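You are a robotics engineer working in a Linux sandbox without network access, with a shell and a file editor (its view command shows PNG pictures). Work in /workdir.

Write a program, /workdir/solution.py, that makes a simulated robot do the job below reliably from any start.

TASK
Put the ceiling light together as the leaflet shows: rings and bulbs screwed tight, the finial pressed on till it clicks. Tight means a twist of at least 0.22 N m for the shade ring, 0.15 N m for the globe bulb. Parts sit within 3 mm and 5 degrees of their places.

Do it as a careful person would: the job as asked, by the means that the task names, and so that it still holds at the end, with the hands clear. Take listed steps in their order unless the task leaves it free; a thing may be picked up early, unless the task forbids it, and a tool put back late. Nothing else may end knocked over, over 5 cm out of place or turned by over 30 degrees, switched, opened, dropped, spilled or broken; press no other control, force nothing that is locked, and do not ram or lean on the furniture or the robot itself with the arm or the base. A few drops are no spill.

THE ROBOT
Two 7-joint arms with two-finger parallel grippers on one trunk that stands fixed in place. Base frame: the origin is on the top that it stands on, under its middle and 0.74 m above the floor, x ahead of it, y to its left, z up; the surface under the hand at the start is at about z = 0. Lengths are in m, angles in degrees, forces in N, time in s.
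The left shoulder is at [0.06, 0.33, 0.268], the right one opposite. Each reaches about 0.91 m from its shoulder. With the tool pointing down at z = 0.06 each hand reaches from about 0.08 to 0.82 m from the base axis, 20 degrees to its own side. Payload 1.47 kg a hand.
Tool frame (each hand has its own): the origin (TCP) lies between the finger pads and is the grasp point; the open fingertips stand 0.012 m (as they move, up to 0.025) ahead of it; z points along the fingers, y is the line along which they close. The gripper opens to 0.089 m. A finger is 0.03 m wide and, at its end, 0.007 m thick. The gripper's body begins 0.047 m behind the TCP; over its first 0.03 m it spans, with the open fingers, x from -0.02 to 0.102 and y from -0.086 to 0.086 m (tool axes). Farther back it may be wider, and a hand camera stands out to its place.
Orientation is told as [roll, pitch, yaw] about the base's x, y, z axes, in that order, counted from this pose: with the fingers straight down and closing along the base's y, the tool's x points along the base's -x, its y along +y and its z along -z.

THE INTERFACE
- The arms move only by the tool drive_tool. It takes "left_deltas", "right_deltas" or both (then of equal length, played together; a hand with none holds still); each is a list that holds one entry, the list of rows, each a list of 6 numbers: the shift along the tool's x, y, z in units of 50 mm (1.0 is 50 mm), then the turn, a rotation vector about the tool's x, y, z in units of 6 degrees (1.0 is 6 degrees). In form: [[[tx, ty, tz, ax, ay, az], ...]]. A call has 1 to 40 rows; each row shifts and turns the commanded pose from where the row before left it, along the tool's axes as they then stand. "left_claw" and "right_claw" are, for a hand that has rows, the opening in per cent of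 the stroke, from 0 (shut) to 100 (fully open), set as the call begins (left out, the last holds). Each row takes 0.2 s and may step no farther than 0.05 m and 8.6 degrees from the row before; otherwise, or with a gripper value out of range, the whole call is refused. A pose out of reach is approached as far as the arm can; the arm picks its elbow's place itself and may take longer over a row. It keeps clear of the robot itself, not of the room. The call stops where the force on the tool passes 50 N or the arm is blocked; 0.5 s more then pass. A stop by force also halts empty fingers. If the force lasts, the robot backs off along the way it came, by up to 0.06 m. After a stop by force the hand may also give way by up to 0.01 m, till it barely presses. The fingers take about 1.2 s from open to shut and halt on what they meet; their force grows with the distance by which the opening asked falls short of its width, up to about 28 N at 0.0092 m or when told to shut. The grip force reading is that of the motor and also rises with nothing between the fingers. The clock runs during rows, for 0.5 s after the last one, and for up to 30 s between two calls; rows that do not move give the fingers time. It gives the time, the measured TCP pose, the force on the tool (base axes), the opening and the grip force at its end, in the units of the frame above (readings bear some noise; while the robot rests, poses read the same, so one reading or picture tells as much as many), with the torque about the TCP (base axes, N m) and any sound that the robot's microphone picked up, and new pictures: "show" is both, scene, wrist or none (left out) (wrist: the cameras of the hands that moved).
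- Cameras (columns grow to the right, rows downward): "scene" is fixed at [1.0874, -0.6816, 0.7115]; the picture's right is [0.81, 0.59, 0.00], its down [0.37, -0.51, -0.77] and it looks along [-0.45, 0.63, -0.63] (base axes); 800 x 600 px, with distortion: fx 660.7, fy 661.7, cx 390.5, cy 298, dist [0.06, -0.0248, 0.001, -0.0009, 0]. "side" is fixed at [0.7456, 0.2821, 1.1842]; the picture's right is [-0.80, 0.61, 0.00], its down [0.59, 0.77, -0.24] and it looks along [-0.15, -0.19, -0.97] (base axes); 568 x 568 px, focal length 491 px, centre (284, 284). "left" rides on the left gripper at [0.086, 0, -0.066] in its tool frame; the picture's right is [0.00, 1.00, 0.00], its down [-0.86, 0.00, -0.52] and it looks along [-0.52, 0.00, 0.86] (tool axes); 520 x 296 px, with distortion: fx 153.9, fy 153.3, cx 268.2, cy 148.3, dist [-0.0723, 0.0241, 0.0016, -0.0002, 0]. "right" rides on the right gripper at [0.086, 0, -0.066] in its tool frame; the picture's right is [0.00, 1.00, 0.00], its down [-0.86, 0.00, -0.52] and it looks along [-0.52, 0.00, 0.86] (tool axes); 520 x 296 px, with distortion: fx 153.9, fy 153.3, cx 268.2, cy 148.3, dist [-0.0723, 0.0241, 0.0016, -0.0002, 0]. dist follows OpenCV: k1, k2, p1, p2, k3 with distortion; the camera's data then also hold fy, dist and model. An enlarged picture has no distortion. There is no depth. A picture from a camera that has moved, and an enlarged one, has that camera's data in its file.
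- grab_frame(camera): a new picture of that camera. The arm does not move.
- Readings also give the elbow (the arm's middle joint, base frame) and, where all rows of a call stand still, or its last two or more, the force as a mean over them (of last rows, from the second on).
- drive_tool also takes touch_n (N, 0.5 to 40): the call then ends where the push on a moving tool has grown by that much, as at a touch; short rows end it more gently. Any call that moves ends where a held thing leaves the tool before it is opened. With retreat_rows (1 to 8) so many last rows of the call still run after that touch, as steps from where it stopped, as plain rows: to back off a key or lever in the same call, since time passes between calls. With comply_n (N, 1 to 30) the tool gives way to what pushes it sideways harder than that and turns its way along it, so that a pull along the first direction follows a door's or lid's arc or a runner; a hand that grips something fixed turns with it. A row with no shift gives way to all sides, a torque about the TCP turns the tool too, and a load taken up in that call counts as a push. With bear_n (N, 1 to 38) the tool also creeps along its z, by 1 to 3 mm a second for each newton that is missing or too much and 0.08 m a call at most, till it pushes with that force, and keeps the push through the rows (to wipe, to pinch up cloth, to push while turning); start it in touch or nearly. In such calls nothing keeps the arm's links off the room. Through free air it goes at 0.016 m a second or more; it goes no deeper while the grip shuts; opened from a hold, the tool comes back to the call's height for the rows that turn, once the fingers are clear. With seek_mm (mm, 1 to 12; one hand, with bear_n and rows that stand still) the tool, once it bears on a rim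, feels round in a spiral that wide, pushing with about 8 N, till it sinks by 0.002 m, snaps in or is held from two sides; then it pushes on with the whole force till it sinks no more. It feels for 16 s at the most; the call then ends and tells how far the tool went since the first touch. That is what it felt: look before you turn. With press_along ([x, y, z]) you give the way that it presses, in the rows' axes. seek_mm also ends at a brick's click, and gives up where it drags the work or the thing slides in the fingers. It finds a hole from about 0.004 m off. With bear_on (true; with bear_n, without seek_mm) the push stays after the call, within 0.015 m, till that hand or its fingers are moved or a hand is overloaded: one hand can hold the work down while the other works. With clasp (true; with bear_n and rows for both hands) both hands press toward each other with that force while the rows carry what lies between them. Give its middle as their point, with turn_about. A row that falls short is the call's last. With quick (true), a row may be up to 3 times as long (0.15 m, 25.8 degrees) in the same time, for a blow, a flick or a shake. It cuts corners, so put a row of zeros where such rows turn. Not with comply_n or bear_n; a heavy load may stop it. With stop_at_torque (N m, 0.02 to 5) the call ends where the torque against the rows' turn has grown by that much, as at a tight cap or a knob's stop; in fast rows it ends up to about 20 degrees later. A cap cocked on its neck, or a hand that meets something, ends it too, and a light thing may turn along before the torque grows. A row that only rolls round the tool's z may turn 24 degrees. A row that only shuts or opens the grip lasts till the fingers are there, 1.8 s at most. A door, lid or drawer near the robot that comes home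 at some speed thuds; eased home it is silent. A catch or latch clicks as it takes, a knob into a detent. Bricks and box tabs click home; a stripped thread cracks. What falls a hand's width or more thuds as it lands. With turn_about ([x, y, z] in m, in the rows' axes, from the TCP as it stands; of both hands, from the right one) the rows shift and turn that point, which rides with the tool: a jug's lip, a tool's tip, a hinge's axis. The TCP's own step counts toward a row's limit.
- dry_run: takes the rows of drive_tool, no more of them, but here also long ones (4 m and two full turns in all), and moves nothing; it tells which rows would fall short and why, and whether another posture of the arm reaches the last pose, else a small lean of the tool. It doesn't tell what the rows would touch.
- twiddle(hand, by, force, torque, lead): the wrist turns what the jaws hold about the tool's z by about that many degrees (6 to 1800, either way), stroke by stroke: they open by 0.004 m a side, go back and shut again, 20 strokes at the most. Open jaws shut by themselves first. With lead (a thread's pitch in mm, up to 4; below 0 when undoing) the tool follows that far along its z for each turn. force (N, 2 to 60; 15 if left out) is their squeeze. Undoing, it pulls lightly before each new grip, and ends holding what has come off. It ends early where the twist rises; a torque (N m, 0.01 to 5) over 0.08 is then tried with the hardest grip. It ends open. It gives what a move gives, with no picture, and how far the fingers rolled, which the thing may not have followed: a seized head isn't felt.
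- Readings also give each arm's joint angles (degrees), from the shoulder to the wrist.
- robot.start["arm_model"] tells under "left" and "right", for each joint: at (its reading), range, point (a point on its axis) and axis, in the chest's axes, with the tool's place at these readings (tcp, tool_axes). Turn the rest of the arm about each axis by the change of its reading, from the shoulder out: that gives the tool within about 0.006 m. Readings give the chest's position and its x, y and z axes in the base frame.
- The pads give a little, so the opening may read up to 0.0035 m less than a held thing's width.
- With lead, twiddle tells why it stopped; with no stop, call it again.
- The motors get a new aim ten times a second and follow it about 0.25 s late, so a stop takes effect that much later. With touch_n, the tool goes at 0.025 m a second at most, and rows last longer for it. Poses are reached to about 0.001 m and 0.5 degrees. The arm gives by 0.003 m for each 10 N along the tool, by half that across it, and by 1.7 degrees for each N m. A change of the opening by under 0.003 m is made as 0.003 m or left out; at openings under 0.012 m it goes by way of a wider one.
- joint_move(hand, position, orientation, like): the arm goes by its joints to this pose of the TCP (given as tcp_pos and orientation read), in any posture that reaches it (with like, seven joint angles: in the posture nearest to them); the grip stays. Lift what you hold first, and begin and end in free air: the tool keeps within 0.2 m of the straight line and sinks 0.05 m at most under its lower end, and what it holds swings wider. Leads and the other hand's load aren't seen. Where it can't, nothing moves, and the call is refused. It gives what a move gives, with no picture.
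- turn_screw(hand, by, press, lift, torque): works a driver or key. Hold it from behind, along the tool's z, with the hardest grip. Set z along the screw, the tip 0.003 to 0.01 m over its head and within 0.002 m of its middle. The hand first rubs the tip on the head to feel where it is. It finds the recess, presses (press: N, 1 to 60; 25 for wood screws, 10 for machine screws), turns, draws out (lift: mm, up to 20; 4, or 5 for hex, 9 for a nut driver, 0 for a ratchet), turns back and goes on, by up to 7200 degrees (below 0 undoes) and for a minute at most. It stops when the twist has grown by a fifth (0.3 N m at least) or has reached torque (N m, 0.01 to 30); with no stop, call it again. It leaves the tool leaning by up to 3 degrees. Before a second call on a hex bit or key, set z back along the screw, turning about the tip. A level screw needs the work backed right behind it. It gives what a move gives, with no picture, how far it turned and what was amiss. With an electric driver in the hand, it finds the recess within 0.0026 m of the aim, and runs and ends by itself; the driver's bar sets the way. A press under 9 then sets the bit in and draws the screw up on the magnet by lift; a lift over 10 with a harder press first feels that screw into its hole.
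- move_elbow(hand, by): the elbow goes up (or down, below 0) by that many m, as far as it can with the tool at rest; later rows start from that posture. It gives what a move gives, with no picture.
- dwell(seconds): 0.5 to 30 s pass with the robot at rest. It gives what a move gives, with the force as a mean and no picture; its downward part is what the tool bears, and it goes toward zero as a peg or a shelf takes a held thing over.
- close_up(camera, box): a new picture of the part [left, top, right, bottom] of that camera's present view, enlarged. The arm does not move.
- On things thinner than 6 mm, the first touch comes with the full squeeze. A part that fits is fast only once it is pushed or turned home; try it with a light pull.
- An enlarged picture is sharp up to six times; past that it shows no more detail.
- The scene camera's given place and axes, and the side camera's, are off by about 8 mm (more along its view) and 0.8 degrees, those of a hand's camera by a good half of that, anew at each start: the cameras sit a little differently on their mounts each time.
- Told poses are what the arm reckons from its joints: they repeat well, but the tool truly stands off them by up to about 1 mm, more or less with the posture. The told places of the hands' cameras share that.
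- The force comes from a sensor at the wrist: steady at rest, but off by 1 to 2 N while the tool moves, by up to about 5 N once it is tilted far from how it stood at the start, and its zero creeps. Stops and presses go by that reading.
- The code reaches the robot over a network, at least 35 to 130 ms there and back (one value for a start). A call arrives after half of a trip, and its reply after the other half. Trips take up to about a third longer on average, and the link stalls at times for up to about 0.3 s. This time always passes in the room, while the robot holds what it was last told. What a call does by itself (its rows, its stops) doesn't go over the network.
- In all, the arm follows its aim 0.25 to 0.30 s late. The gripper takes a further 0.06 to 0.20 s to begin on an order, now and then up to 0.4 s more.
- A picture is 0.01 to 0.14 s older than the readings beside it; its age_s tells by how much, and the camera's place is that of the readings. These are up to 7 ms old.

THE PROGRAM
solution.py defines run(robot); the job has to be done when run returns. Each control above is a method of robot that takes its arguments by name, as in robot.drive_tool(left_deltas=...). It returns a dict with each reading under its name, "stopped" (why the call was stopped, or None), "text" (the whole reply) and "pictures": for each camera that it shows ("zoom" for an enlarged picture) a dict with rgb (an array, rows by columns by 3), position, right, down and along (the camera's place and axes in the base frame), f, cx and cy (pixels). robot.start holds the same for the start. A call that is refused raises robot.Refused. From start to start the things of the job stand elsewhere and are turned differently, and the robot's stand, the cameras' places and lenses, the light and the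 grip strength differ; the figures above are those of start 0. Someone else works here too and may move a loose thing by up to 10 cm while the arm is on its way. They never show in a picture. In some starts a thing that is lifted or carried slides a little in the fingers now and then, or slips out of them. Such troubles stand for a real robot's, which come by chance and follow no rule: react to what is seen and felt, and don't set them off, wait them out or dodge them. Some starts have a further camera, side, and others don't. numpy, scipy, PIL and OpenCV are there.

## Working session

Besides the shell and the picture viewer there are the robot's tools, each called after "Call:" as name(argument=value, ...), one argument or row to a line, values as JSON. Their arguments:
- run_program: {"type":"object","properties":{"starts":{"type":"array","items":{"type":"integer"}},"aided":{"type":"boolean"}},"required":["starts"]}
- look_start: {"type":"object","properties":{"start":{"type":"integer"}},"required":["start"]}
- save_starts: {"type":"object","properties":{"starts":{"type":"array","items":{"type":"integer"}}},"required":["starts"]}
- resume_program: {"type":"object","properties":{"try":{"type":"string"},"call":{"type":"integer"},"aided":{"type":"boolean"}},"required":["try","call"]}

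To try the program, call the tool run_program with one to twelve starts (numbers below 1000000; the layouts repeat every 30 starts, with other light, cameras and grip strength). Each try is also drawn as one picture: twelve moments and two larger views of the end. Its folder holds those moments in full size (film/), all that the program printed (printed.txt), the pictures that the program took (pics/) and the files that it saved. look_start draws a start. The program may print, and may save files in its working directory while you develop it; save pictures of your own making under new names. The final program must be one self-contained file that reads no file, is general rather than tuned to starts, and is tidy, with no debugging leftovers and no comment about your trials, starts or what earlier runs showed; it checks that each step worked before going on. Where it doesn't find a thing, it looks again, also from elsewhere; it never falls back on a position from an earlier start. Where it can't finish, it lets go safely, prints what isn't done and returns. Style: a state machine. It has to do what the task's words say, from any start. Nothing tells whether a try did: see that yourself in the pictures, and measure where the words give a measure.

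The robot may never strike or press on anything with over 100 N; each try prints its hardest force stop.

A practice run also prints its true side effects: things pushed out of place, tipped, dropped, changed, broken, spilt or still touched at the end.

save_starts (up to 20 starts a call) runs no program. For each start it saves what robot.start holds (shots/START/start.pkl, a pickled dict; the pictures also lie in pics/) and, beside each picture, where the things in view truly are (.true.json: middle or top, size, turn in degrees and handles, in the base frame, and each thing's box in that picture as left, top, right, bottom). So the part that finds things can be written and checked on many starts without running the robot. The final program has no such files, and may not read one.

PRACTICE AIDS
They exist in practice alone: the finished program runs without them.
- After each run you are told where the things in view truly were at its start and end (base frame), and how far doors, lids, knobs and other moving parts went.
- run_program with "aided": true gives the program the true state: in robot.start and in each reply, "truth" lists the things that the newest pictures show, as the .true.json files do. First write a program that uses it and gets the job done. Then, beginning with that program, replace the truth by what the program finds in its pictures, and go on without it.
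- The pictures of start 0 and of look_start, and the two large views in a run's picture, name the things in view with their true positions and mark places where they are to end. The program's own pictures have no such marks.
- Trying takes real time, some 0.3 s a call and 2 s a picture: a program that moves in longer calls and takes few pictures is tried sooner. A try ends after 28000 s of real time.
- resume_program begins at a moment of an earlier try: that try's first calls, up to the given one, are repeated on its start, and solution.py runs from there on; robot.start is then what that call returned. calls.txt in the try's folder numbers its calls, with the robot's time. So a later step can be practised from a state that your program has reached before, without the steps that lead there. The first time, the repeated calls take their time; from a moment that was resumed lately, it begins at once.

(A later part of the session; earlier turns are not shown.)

Call:
run_program(
  starts=[140,141,142,143,144,145,146,147,148,149],
)

```text
start 140: the program ran to its end; ended at 1000 s after 617 calls; force stops 0; side effects: none; picture: runs/033_start140/film.png
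truly, at the start (base frame, m): socket sleeve middle [0.681, -0.197, 0.029], turned -124.0 degrees; enamel shade middle [0.64, -0.375, 0.028], turned 90.0 degrees; socket sleeve middle [0.603, -0.19, 0.029], turned -90.0 degrees; enamel shade middle [0.46, -0.423, 0.028], turned 2.0 degrees; socket sleeve middle [0.495, -0.199, 0.029], turned -149.0 degrees; enamel shade middle [0.472, 0.427, 0.026], turned 138.0 degrees; stem tube middle [0.425, -0.235, 0.053], turned 90.0 degrees; shade ring middle [0.574, 0.278, 0.02], turned 88.0 degrees; shade ring middle [0.617, 0.452, 0.008], turned -37.0 degrees; shade ring middle [0.68, 0.275, 0.02], turned 90.0 degrees; globe bulb middle [0.665, 0.185, 0.05], turned 90.0 degrees; globe bulb middle [0.6, 0.196, 0.031], turned -131.0 degrees; globe bulb middle [0.371, 0.209, 0.023], turned 106.0 degrees; finial middle [0.682, 0.397, 0.023], turned 127.0 degrees; light leaflet middle [0.24, -0.02, 0.133], turned 90.0 degrees; lamp canopy middle [0.55, -0.02, 0.068], turned 90.0 degrees
truly, at the end (base frame, m): socket sleeve middle [0.456, -0.016, 0.049], turned -81.0 degrees; enamel shade middle [0.456, -0.015, 0.081], turned 149.0 degrees; socket sleeve middle [0.593, -0.102, 0.049], turned -93.0 degrees; enamel shade middle [0.594, -0.102, 0.081], turned -62.0 degrees; socket sleeve middle [0.599, 0.059, 0.049], turned -93.0 degrees; enamel shade middle [0.6, 0.06, 0.081], turned 59.0 degrees; stem tube middle [0.549, -0.02, 0.073], turned 80.0 degrees; shade ring middle [0.593, -0.103, 0.077], turned -105.0 degrees; shade ring middle [0.6, 0.06, 0.077], turned -33.0 degrees; shade ring middle [0.455, -0.016, 0.077], turned -123.0 degrees; globe bulb middle [0.455, -0.016, 0.109], turned -129.0 degrees; globe bulb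 middle [0.6, 0.06, 0.109], turned 134.0 degrees; globe bulb middle [0.593, -0.103, 0.109], turned -69.0 degrees; finial middle [0.549, -0.02, 0.131], turned 111.0 degrees; drop cloth middle [0.222, 0.54, 0.025], its own corners [[0.142, 0.637, 0.007], [0.189, 0.543, 0.001], [0.14, 0.462, 0.04], [0.304, 0.536, 0.003]], 16% lying open
Fitted: socket sleeve, seated.
Fitted: socket sleeve, seated.
Fitted: socket sleeve, seated.
Fitted: stem tube, seated.
Fitted: finial, clicked home.
Fitted: enamel shade, seated.
Fitted: enamel shade, seated.
Fitted: enamel shade, seated.
Fitted: shade ring, tightened to 0.42 N m.
Fitted: shade ring, tightened to 0.48 N m.
Fitted: shade ring, tightened to 0.48 N m.
Fitted: globe bulb, tightened to 0.25 N m.
Fitted: globe bulb, tightened to 0.23 N m.
Fitted: globe bulb, tightened to 0.23 N m.
The light is put together.

start 141: the program ran to its end; ended at 1107 s after 636 calls; force stops 0; side effects: none; picture: runs/033_start141/film.png
truly, at the start (base frame, m): socket sleeve middle [0.64, -0.213, 0.029], turned 113.0 degrees; enamel shade middle [0.59, -0.325, 0.028], turned 90.0 degrees; socket sleeve middle [0.548, -0.206, 0.029], turned 178.0 degrees; enamel shade middle [0.405, -0.373, 0.028], turned -172.0 degrees; socket sleeve middle [0.456, -0.185, 0.029], turned 90.0 degrees; enamel shade middle [0.394, 0.408, 0.028], turned -44.0 degrees; stem tube middle [0.375, -0.185, 0.053], turned 90.0 degrees; shade ring middle [0.545, 0.325, 0.02], turned 90.0 degrees; shade ring middle [0.549, 0.393, 0.02], turned -86.0 degrees; shade ring middle [0.63, 0.325, 0.02], turned 90.0 degrees; globe bulb middle [0.589, 0.259, 0.031], turned 10.0 degrees; globe bulb middle [0.515, 0.235, 0.05], turned 90.0 degrees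; globe bulb middle [0.35, 0.213, 0.029], turned -112.0 degrees; finial middle [0.651, 0.427, 0.023], turned 13.0 degrees; light leaflet middle [0.191, 0.054, 0.133], turned 94.0 degrees; lamp canopy middle [0.5, 0.03, 0.068], turned 90.0 degrees
truly, at the end (base frame, m): socket sleeve middle [0.545, -0.052, 0.049], turned 126.0 degrees; enamel shade middle [0.406, 0.034, 0.081], turned 102.0 degrees; socket sleeve middle [0.405, 0.033, 0.049], turned -124.0 degrees; enamel shade middle [0.544, -0.052, 0.081], turned 153.0 degrees; socket sleeve middle [0.548, 0.109, 0.049], turned 163.0 degrees; enamel shade middle [0.549, 0.11, 0.081], turned -165.0 degrees; stem tube middle [0.499, 0.031, 0.073], turned 51.0 degrees; shade ring middle [0.548, 0.11, 0.077], turned -160.0 degrees; shade ring middle [0.544, -0.053, 0.077], turned 98.0 degrees; shade ring middle [0.405, 0.033, 0.077], turned -40.0 degrees; globe bulb middle [0.405, 0.033, 0.109], turned -143.0 degrees; globe bulb middle [0.548, 0.11, 0.109], turned -174.0 degrees; globe bulb middle [0.544, -0.053, 0.109], turned -136.0 degrees; finial middle [0.499, 0.03, 0.131], turned -173.0 degrees; drop cloth middle [0.172, 0.59, 0.025], its own corners [[0.092, 0.687, 0.007], [0.139, 0.593, 0.001], [0.09, 0.512, 0.04], [0.254, 0.586, 0.003]], 16% lying open
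Fitted: socket sleeve, seated.
Fitted: socket sleeve, seated.
Fitted: socket sleeve, seated.
Fitted: stem tube, seated.
Fitted: finial, clicked home.
Fitted: enamel shade, seated.
Fitted: enamel shade, seated.
Fitted: enamel shade, seated.
Fitted: shade ring, tightened to 0.52 N m.
Fitted: shade ring, tightened to 0.46 N m.
Fitted: shade ring, tightened to 0.49 N m.
Fitted: globe bulb, tightened to 0.24 N m.
Fitted: globe bulb, tightened to 0.24 N m.
Fitted: globe bulb, tightened to 0.24 N m.
The light is put together.

start 142: the program ran to its end; ended at 948 s after 577 calls; force stops 0; side effects: none; picture: runs/033_start142/film.png
truly, at the start (base frame, m): socket sleeve middle [0.666, -0.213, 0.029], turned -41.0 degrees; enamel shade middle [0.587, -0.459, 0.028], turned -70.0 degrees; socket sleeve middle [0.588, -0.235, 0.029], turned 90.0 degrees; enamel shade middle [0.4, -0.427, 0.028], turned -164.0 degrees; socket sleeve middle [0.698, -0.302, 0.029], turned 98.0 degrees; enamel shade middle [0.425, 0.343, 0.028], turned 179.0 degrees; stem tube middle [0.425, -0.235, 0.053], turned 90.0 degrees; shade ring middle [0.595, 0.275, 0.02], turned 90.0 degrees; shade ring middle [0.61, 0.389, 0.02], turned -139.0 degrees; shade ring middle [0.68, 0.275, 0.02], turned 90.0 degrees; globe bulb middle [0.665, 0.185, 0.05], turned 90.0 degrees; globe bulb middle [0.565, 0.185, 0.05], turned 90.0 degrees; globe bulb middle [0.506, 0.177, 0.031], turned 31.0 degrees; finial middle [0.679, 0.329, 0.023], turned -133.0 degrees; light leaflet middle [0.252, 0.005, 0.133], turned 91.0 degrees; lamp canopy middle [0.55, -0.02, 0.068], turned 90.0 degrees
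truly, at the end (base frame, m): socket sleeve middle [0.597, -0.101, 0.049], turned -27.0 degrees; enamel shade middle [0.456, -0.022, 0.081], turned -91.0 degrees; socket sleeve middle [0.596, 0.061, 0.049], turned 135.0 degrees; enamel shade middle [0.597, -0.101, 0.081], turned 161.0 degrees; socket sleeve middle [0.456, -0.021, 0.049], turned 128.0 degrees; enamel shade middle [0.596, 0.061, 0.081], turned 175.0 degrees; stem tube middle [0.55, -0.021, 0.073], turned 119.0 degrees; shade ring middle [0.598, -0.101, 0.077], turned -84.0 degrees; shade ring middle [0.596, 0.061, 0.077], turned -89.0 degrees; shade ring middle [0.456, -0.022, 0.077], turned -112.0 degrees; globe bulb middle [0.456, -0.022, 0.109], turned 158.0 degrees; globe bulb middle [0.596, 0.061, 0.109], turned -113.0 degrees; globe bulb middle [0.598, -0.101, 0.109], turned -173.0 degrees; finial middle [0.55, -0.02, 0.131], turned 76.0 degrees; drop cloth middle [0.222, 0.54, 0.025], its own corners [[0.142, 0.637, 0.007], [0.19, 0.543, 0.001], [0.141, 0.462, 0.04], [0.304, 0.536, 0.003]], 16% lying open
Fitted: socket sleeve, seated.
Fitted: socket sleeve, seated.
Fitted: socket sleeve, seated.
Fitted: stem tube, seated.
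Fitted: finial, clicked home.
Fitted: enamel shade, seated.
Fitted: enamel shade, seated.
Fitted: enamel shade, seated.
Fitted: shade ring, tightened to 0.44 N m.
Fitted: shade ring, tightened to 0.41 N m.
Fitted: shade ring, tightened to 0.43 N m.
Fitted: globe bulb, tightened to 0.24 N m.
Fitted: globe bulb, tightened to 0.24 N m.
Fitted: globe bulb, tightened to 0.24 N m.
The light is put together.

start 143: the program ran to its end; ended at 1068 s after 594 calls; force stops 0; side effects: none; picture: runs/033_start143/film.png
truly, at the start (base frame, m): socket sleeve middle [0.64, -0.124, 0.029], turned -161.0 degrees; enamel shade middle [0.622, -0.325, 0.028], turned 119.0 degrees; socket sleeve middle [0.538, -0.135, 0.029], turned 90.0 degrees; enamel shade middle [0.391, -0.329, 0.028], turned 62.0 degrees; socket sleeve middle [0.456, -0.135, 0.029], turned 90.0 degrees; enamel shade middle [0.346, 0.419, 0.028], turned 127.0 degrees; stem tube middle [0.375, -0.135, 0.053], turned 90.0 degrees; shade ring middle [0.545, 0.375, 0.02], turned 90.0 degrees; shade ring middle [0.502, 0.465, 0.02], turned 25.0 degrees; shade ring middle [0.63, 0.375, 0.02], turned 90.0 degrees; globe bulb middle [0.615, 0.285, 0.05], turned 90.0 degrees; globe bulb middle [0.515, 0.285, 0.05], turned 90.0 degrees; globe bulb middle [0.415, 0.285, 0.05], turned 90.0 degrees; finial middle [0.623, 0.433, 0.023], turned -47.0 degrees; lamp canopy middle [0.5, 0.08, 0.068], turned 90.0 degrees; lamp work board middle [0.505, 0.08, 0.015], turned 90.0 degrees
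truly, at the end (base frame, m): socket sleeve middle [0.406, 0.082, 0.049], turned -102.0 degrees; enamel shade middle [0.406, 0.083, 0.081], turned -123.0 degrees; socket sleeve middle [0.545, -0.001, 0.049], turned 83.0 degrees; enamel shade middle [0.546, -0.001, 0.081], turned -123.0 degrees; socket sleeve middle [0.548, 0.161, 0.049], turned 89.0 degrees; enamel shade middle [0.549, 0.16, 0.081], turned 140.0 degrees; stem tube middle [0.5, 0.08, 0.073], turned 52.0 degrees; shade ring middle [0.548, 0.161, 0.077], turned 62.0 degrees; shade ring middle [0.406, 0.082, 0.077], turned -180.0 degrees; shade ring middle [0.545, -0.002, 0.077], turned 156.0 degrees; globe bulb middle [0.406, 0.082, 0.109], turned -142.0 degrees; globe bulb middle [0.548, 0.161, 0.109], turned 125.0 degrees; globe bulb middle [0.545, -0.002, 0.109], turned -68.0 degrees; finial middle [0.5, 0.08, 0.131], turned 113.0 degrees
Fitted: socket sleeve, seated.
Fitted: socket sleeve, seated.
Fitted: socket sleeve, seated.
Fitted: stem tube, seated.
Fitted: finial, clicked home.
Fitted: enamel shade, seated.
Fitted: enamel shade, seated.
Fitted: enamel shade, seated.
Fitted: shade ring, tightened to 0.42 N m.
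Fitted: shade ring, tightened to 0.43 N m.
Fitted: shade ring, tightened to 0.42 N m.
Fitted: globe bulb, tightened to 0.24 N m.
Fitted: globe bulb, tightened to 0.24 N m.
Fitted: globe bulb, tightened to 0.23 N m.
The light is put together.

start 144: the program ran to its end; ended at 1046 s after 583 calls; force stops 0; side effects: none; picture: runs/033_start144/film.png
truly, at the start (base frame, m): socket sleeve middle [0.67, -0.185, 0.029], turned 90.0 degrees; enamel shade middle [0.637, -0.301, 0.028], turned 79.0 degrees; socket sleeve middle [0.582, -0.155, 0.029], turned 53.0 degrees; enamel shade middle [0.414, -0.374, 0.028], turned -123.0 degrees; socket sleeve middle [0.502, -0.162, 0.029], turned -83.0 degrees; enamel shade middle [0.401, 0.359, 0.028], turned -27.0 degrees; stem tube middle [0.425, -0.185, 0.053], turned 90.0 degrees; shade ring middle [0.595, 0.325, 0.02], turned 90.0 degrees; shade ring middle [0.594, 0.498, 0.008], turned -133.0 degrees; shade ring middle [0.68, 0.325, 0.02], turned 90.0 degrees; globe bulb middle [0.665, 0.235, 0.05], turned 90.0 degrees; globe bulb middle [0.565, 0.235, 0.05], turned 90.0 degrees; globe bulb middle [0.406, 0.234, 0.03], turned 104.0 degrees; finial middle [0.689, 0.453, 0.023], turned -36.0 degrees; lamp canopy middle [0.55, 0.03, 0.068], turned 90.0 degrees; light leaflet middle [0.207, 0.018, 0.133], turned 96.0 degrees
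truly, at the end (base frame, m): socket sleeve middle [0.601, 0.11, 0.049], turned 88.0 degrees; enamel shade middle [0.456, 0.035, 0.081], turned 121.0 degrees; socket sleeve middle [0.595, -0.053, 0.049], turned 50.0 degrees; enamel shade middle [0.595, -0.053, 0.081], turned 176.0 degrees; socket sleeve middle [0.457, 0.034, 0.049], turned -42.0 degrees; enamel shade middle [0.601, 0.109, 0.081], turned 168.0 degrees; stem tube middle [0.55, 0.031, 0.073], turned 92.0 degrees; shade ring middle [0.601, 0.11, 0.077], turned 137.0 degrees; shade ring middle [0.594, -0.053, 0.077], turned 53.0 degrees; shade ring middle [0.456, 0.034, 0.077], turned -128.0 degrees; globe bulb middle [0.456, 0.034, 0.109], turned 158.0 degrees; globe bulb middle [0.601, 0.11, 0.109], turned -52.0 degrees; globe bulb middle [0.594, -0.053, 0.109], turned 98.0 degrees; finial middle [0.55, 0.03, 0.131], turned -92.0 degrees; drop cloth middle [0.222, 0.59, 0.025], its own corners [[0.142, 0.687, 0.007], [0.19, 0.593, 0.001], [0.141, 0.512, 0.04], [0.304, 0.586, 0.003]], 16% lying open
Fitted: socket sleeve, seated.
Fitted: socket sleeve, seated.
Fitted: socket sleeve, seated.
Fitted: stem tube, seated.
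Fitted: finial, clicked home.
Fitted: enamel shade, seated.
Fitted: enamel shade, seated.
Fitted: enamel shade, seated.
Fitted: shade ring, tightened to 0.48 N m.
Fitted: shade ring, tightened to 0.40 N m.
Fitted: shade ring, tightened to 0.40 N m.
Fitted: globe bulb, tightened to 0.24 N m.
Fitted: globe bulb, tightened to 0.23 N m.
Fitted: globe bulb, tightened to 0.24 N m.
The light is put together.

start 145: the program ran to its end; ended at 982 s after 585 calls; force stops 0; side effects: none; picture: runs/033_start145/film.png
truly, at the start (base frame, m): socket sleeve middle [0.717, -0.186, 0.029], turned 91.0 degrees; enamel shade middle [0.674, -0.368, 0.028], turned 121.0 degrees; socket sleeve middle [0.588, -0.185, 0.029], turned 90.0 degrees; enamel shade middle [0.451, -0.418, 0.026], turned -42.0 degrees; socket sleeve middle [0.503, -0.168, 0.029], turned -154.0 degrees; enamel shade middle [0.396, 0.366, 0.028], turned -82.0 degrees; stem tube middle [0.425, -0.185, 0.053], turned 90.0 degrees; shade ring middle [0.595, 0.325, 0.02], turned 90.0 degrees; shade ring middle [0.57, 0.508, 0.008], turned -99.0 degrees; shade ring middle [0.68, 0.325, 0.02], turned 90.0 degrees; globe bulb middle [0.665, 0.235, 0.05], turned 90.0 degrees; globe bulb middle [0.522, 0.23, 0.031], turned -141.0 degrees; globe bulb middle [0.432, 0.206, 0.031], turned -109.0 degrees; finial middle [0.717, 0.464, 0.023], turned 20.0 degrees; light leaflet middle [0.203, -0.04, 0.133], turned 89.0 degrees; lamp canopy middle [0.55, 0.03, 0.068], turned 90.0 degrees
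truly, at the end (base frame, m): socket sleeve middle [0.603, 0.107, 0.049], turned 101.0 degrees; enamel shade middle [0.456, 0.036, 0.081], turned -125.0 degrees; socket sleeve middle [0.456, 0.036, 0.049], turned 100.0 degrees; enamel shade middle [0.591, -0.055, 0.081], turned 116.0 degrees; socket sleeve middle [0.591, -0.055, 0.049], turned -129.0 degrees; enamel shade middle [0.603, 0.107, 0.081], turned -88.0 degrees; stem tube middle [0.549, 0.029, 0.073], turned 70.0 degrees; shade ring middle [0.591, -0.055, 0.077], turned -131.0 degrees; shade ring middle [0.603, 0.107, 0.077], turned -98.0 degrees; shade ring middle [0.456, 0.036, 0.077], turned -118.0 degrees; globe bulb middle [0.456, 0.036, 0.109], turned -82.0 degrees; globe bulb middle [0.603, 0.107, 0.109], turned 126.0 degrees; globe bulb middle [0.591, -0.055, 0.109], turned -74.0 degrees; finial middle [0.55, 0.029, 0.131], turned -131.0 degrees; drop cloth middle [0.222, 0.59, 0.025], its own corners [[0.142, 0.687, 0.007], [0.19, 0.593, 0.001], [0.141, 0.512, 0.04], [0.304, 0.586, 0.003]], 16% lying open
Fitted: socket sleeve, seated.
Fitted: socket sleeve, seated.
Fitted: socket sleeve, seated.
Fitted: stem tube, seated.
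Fitted: finial, clicked home.
Fitted: enamel shade, seated.
Fitted: enamel shade, seated.
Fitted: enamel shade, seated.
Fitted: shade ring, tightened to 0.41 N m.
Fitted: shade ring, tightened to 0.46 N m.
Fitted: shade ring, tightened to 0.49 N m.
Fitted: globe bulb, tightened to 0.24 N m.
Fitted: globe bulb, tightened to 0.23 N m.
Fitted: globe bulb, tightened to 0.23 N m.
The light is put together.

start 146: the program ran to its end; ended at 1099 s after 627 calls; force stops 0; side effects: none; picture: runs/033_start146/film.png
truly, at the start (base frame, m): socket sleeve middle [0.719, -0.077, 0.029], turned 90.0 degrees; enamel shade middle [0.632, -0.373, 0.028], turned -106.0 degrees; socket sleeve middle [0.597, -0.163, 0.029], turned -20.0 degrees; enamel shade middle [0.392, -0.302, 0.028], turned -117.0 degrees; socket sleeve middle [0.516, -0.166, 0.029], turned 120.0 degrees; enamel shade middle [0.375, 0.375, 0.025], turned -11.0 degrees; stem tube middle [0.425, -0.185, 0.053], turned 90.0 degrees; shade ring middle [0.595, 0.325, 0.02], turned 90.0 degrees; shade ring middle [0.629, 0.497, 0.014], turned -146.0 degrees; shade ring middle [0.68, 0.325, 0.02], turned 90.0 degrees; globe bulb middle [0.665, 0.235, 0.05], turned 90.0 degrees; globe bulb middle [0.526, 0.243, 0.031], turned -145.0 degrees; globe bulb middle [0.376, 0.255, 0.027], turned 157.0 degrees; finial middle [0.72, 0.422, 0.023], turned 4.0 degrees; lamp canopy middle [0.55, 0.03, 0.068], turned 90.0 degrees; light leaflet middle [0.208, 0.039, 0.133], turned 96.0 degrees
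truly, at the end (base frame, m): socket sleeve middle [0.6, 0.11, 0.049], turned 87.0 degrees; enamel shade middle [0.457, 0.033, 0.081], turned -49.0 degrees; socket sleeve middle [0.596, -0.052, 0.049], turned -21.0 degrees; enamel shade middle [0.596, -0.052, 0.081], turned 179.0 degrees; socket sleeve middle [0.457, 0.033, 0.049], turned 163.0 degrees; enamel shade middle [0.602, 0.111, 0.081], turned 167.0 degrees; stem tube middle [0.551, 0.031, 0.073], turned 54.0 degrees; shade ring middle [0.457, 0.033, 0.077], turned 65.0 degrees; shade ring middle [0.596, -0.052, 0.077], turned 99.0 degrees; shade ring middle [0.6, 0.11, 0.077], turned -55.0 degrees; globe bulb middle [0.457, 0.033, 0.109], turned 171.0 degrees; globe bulb middle [0.6, 0.11, 0.109], turned 156.0 degrees; globe bulb middle [0.596, -0.052, 0.109], turned -155.0 degrees; finial middle [0.551, 0.03, 0.131], turned 97.0 degrees; drop cloth middle [0.222, 0.59, 0.025], its own corners [[0.142, 0.687, 0.007], [0.19, 0.593, 0.001], [0.141, 0.512, 0.04], [0.304, 0.586, 0.003]], 16% lying open
Fitted: socket sleeve, seated.
Fitted: socket sleeve, seated.
Fitted: socket sleeve, seated.
Fitted: stem tube, seated.
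Fitted: finial, clicked home.
Fitted: enamel shade, seated.
Fitted: enamel shade, seated.
Fitted: enamel shade, seated.
Fitted: shade ring, tightened to 0.45 N m.
Fitted: shade ring, tightened to 0.45 N m.
Fitted: shade ring, tightened to 0.45 N m.
Fitted: globe bulb, tightened to 0.24 N m.
Fitted: globe bulb, tightened to 0.24 N m.
Fitted: globe bulb, tightened to 0.24 N m.
The light is put together.

start 147: the program ran to its end; ended at 1014 s after 636 calls; force stops 0; side effects: none; picture: runs/033_start147/film.png
truly, at the start (base frame, m): socket sleeve middle [0.707, -0.206, 0.029], turned -34.0 degrees; enamel shade middle [0.659, -0.403, 0.028], turned 23.0 degrees; socket sleeve middle [0.587, -0.152, 0.029], turned -178.0 degrees; enamel shade middle [0.478, -0.342, 0.028], turned 168.0 degrees; socket sleeve middle [0.506, -0.185, 0.029], turned 90.0 degrees; enamel shade middle [0.415, 0.447, 0.028], turned 82.0 degrees; stem tube middle [0.425, -0.185, 0.053], turned 90.0 degrees; shade ring middle [0.544, 0.319, 0.02], turned 164.0 degrees; shade ring middle [0.55, 0.5, 0.008], turned -119.0 degrees; shade ring middle [0.68, 0.325, 0.02], turned 90.0 degrees; globe bulb middle [0.617, 0.214, 0.031], turned -144.0 degrees; globe bulb middle [0.565, 0.235, 0.05], turned 90.0 degrees; globe bulb middle [0.427, 0.264, 0.031], turned 159.0 degrees; finial middle [0.708, 0.462, 0.023], turned 83.0 degrees; light leaflet middle [0.223, -0.002, 0.133], turned 98.0 degrees; lamp canopy middle [0.55, 0.03, 0.068], turned 90.0 degrees
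truly, at the end (base frame, m): socket sleeve middle [0.594, -0.053, 0.049], turned -6.0 degrees; enamel shade middle [0.456, 0.034, 0.081], turned 140.0 degrees; socket sleeve middle [0.599, 0.11, 0.049], turned 178.0 degrees; enamel shade middle [0.594, -0.052, 0.081], turned 120.0 degrees; socket sleeve middle [0.455, 0.034, 0.049], turned 133.0 degrees; enamel shade middle [0.599, 0.109, 0.081], turned 63.0 degrees; stem tube middle [0.549, 0.03, 0.073], turned 53.0 degrees; shade ring middle [0.455, 0.033, 0.077], turned -26.0 degrees; shade ring middle [0.599, 0.11, 0.077], turned -101.0 degrees; shade ring middle [0.593, -0.053, 0.077], turned -114.0 degrees; globe bulb middle [0.455, 0.033, 0.109], turned 124.0 degrees; globe bulb middle [0.599, 0.11, 0.109], turned -112.0 degrees; globe bulb middle [0.593, -0.053, 0.109], turned 109.0 degrees; finial middle [0.549, 0.03, 0.131], turned -131.0 degrees; drop cloth middle [0.222, 0.59, 0.025], its own corners [[0.142, 0.687, 0.007], [0.19, 0.593, 0.001], [0.141, 0.512, 0.04], [0.304, 0.586, 0.003]], 16% lying open
Fitted: socket sleeve, seated.
Fitted: socket sleeve, seated.
Fitted: socket sleeve, seated.
Fitted: stem tube, seated.
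Fitted: finial, clicked home.
Fitted: enamel shade, seated.
Fitted: enamel shade, seated.
Fitted: enamel shade, seated.
Fitted: shade ring, tightened to 0.44 N m.
Fitted: shade ring, tightened to 0.45 N m.
Fitted: shade ring, tightened to 0.40 N m.
Fitted: globe bulb, tightened to 0.23 N m.
Fitted: globe bulb, tightened to 0.23 N m.
Fitted: globe bulb, tightened to 0.23 N m.
The light is put together.

start 148: the program ran to its end; ended at 979 s after 561 calls; force stops 0; side effects: none; picture: runs/033_start148/film.png
truly, at the start (base frame, m): socket sleeve middle [0.72, -0.202, 0.029], turned 161.0 degrees; enamel shade middle [0.625, -0.388, 0.028], turned 100.0 degrees; socket sleeve middle [0.624, -0.171, 0.029], turned -91.0 degrees; enamel shade middle [0.397, -0.313, 0.028], turned -7.0 degrees; socket sleeve middle [0.527, -0.185, 0.029], turned -66.0 degrees; enamel shade middle [0.369, 0.355, 0.024], turned -172.0 degrees; stem tube middle [0.425, -0.185, 0.053], turned 90.0 degrees; shade ring middle [0.576, 0.307, 0.02], turned 94.0 degrees; shade ring middle [0.574, 0.499, 0.008], turned -25.0 degrees; shade ring middle [0.657, 0.318, 0.02], turned -19.0 degrees; globe bulb middle [0.665, 0.235, 0.05], turned 90.0 degrees; globe bulb middle [0.565, 0.235, 0.05], turned 90.0 degrees; globe bulb middle [0.465, 0.235, 0.05], turned 90.0 degrees; finial middle [0.721, 0.455, 0.023], turned -161.0 degrees; lamp canopy middle [0.55, 0.03, 0.068], turned 90.0 degrees; light leaflet middle [0.219, 0.004, 0.133], turned 100.0 degrees
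truly, at the end (base frame, m): socket sleeve middle [0.602, 0.11, 0.049], turned 99.0 degrees; enamel shade middle [0.458, 0.033, 0.081], turned 158.0 degrees; socket sleeve middle [0.457, 0.033, 0.049], turned -49.0 degrees; enamel shade middle [0.596, -0.053, 0.081], turned -69.0 degrees; socket sleeve middle [0.596, -0.052, 0.049], turned -84.0 degrees; enamel shade middle [0.601, 0.11, 0.081], turned -83.0 degrees; stem tube middle [0.551, 0.029, 0.073], turned 71.0 degrees; shade ring middle [0.457, 0.033, 0.077], turned -66.0 degrees; shade ring middle [0.601, 0.109, 0.077], turned -20.0 degrees; shade ring middle [0.596, -0.053, 0.077], turned 62.0 degrees; globe bulb middle [0.457, 0.033, 0.109], turned -173.0 degrees; globe bulb middle [0.601, 0.109, 0.109], turned -53.0 degrees; globe bulb middle [0.596, -0.053, 0.109], turned 96.0 degrees; finial middle [0.551, 0.03, 0.131], turned 111.0 degrees; drop cloth middle [0.222, 0.59, 0.025], its own corners [[0.142, 0.687, 0.007], [0.19, 0.593, 0.001], [0.141, 0.512, 0.04], [0.304, 0.586, 0.003]], 16% lying open
Fitted: socket sleeve, seated.
Fitted: socket sleeve, seated.
Fitted: socket sleeve, seated.
Fitted: stem tube, seated.
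Fitted: finial, clicked home.
Fitted: enamel shade, seated.
Fitted: enamel shade, seated.
Fitted: enamel shade, seated.
Fitted: shade ring, tightened to 0.41 N m.
Fitted: shade ring, tightened to 0.45 N m.
Fitted: shade ring, tightened to 0.41 N m.
Fitted: globe bulb, tightened to 0.24 N m.
Fitted: globe bulb, tightened to 0.23 N m.
Fitted: globe bulb, tightened to 0.23 N m.
The light is put together.

start 149: the program ran to its end; ended at 1018 s after 618 calls; force stops 0; side effects: none; picture: runs/033_start149/film.png
truly, at the start (base frame, m): socket sleeve middle [0.675, -0.215, 0.029], turned 77.0 degrees; enamel shade middle [0.635, -0.391, 0.028], turned 65.0 degrees; socket sleeve middle [0.589, -0.164, 0.029], turned -64.0 degrees; enamel shade middle [0.388, -0.289, 0.028], turned -88.0 degrees; socket sleeve middle [0.505, -0.148, 0.029], turned 168.0 degrees; enamel shade middle [0.464, 0.412, 0.028], turned 169.0 degrees; stem tube middle [0.425, -0.185, 0.053], turned 90.0 degrees; shade ring middle [0.595, 0.325, 0.02], turned 90.0 degrees; shade ring middle [0.602, 0.397, 0.02], turned -104.0 degrees; shade ring middle [0.68, 0.325, 0.02], turned 90.0 degrees; globe bulb middle [0.665, 0.235, 0.05], turned 90.0 degrees; globe bulb middle [0.565, 0.235, 0.05], turned 90.0 degrees; globe bulb middle [0.412, 0.223, 0.031], turned -153.0 degrees; finial middle [0.678, 0.379, 0.023], turned -45.0 degrees; light leaflet middle [0.204, -0.059, 0.133], turned 90.0 degrees; drop cloth middle [0.222, 0.59, 0.025], its own corners [[0.142, 0.687, 0.007], [0.19, 0.593, 0.001], [0.141, 0.512, 0.04], [0.304, 0.586, 0.003]], 16% lying open
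truly, at the end (base frame, m): socket sleeve middle [0.594, -0.053, 0.049], turned 88.0 degrees; enamel shade middle [0.458, 0.034, 0.081], turned 178.0 degrees; socket sleeve middle [0.457, 0.034, 0.049], turned -22.0 degrees; enamel shade middle [0.594, -0.054, 0.081], turned 87.0 degrees; socket sleeve middle [0.603, 0.109, 0.049], turned 162.0 degrees; enamel shade middle [0.602, 0.109, 0.081], turned -137.0 degrees; stem tube middle [0.552, 0.029, 0.073], turned 101.0 degrees; shade ring middle [0.602, 0.109, 0.077], turned 139.0 degrees; shade ring middle [0.594, -0.054, 0.077], turned 21.0 degrees; shade ring middle [0.457, 0.034, 0.077], turned -104.0 degrees; globe bulb middle [0.457, 0.034, 0.109], turned -84.0 degrees; globe bulb middle [0.602, 0.109, 0.109], turned 143.0 degrees; globe bulb middle [0.594, -0.054, 0.109], turned 127.0 degrees; finial middle [0.551, 0.03, 0.131], turned -98.0 degrees; drop cloth middle [0.222, 0.59, 0.025], its own corners [[0.142, 0.687, 0.007], [0.19, 0.593, 0.001], [0.141, 0.512, 0.04], [0.304, 0.586, 0.003]], 16% lying open
Fitted: socket sleeve, seated.
Fitted: socket sleeve, seated.
Fitted: socket sleeve, seated.
Fitted: stem tube, seated.
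Fitted: finial, clicked home.
Fitted: enamel shade, seated.
Fitted: enamel shade, seated.
Fitted: enamel shade, seated.
Fitted: shade ring, tightened to 0.42 N m.
Fitted: shade ring, tightened to 0.55 N m.
Fitted: shade ring, tightened to 0.44 N m.
Fitted: globe bulb, tightened to 0.23 N m.
Fitted: globe bulb, tightened to 0.23 N m.
Fitted: globe bulb, tightened to 0.24 N m.
The light is put together.
```

```bash
cd /workdir; ls runs/033_start145/film | tail -3
```

```text
09_624s.png
10_864s.png
11_982s.png
```

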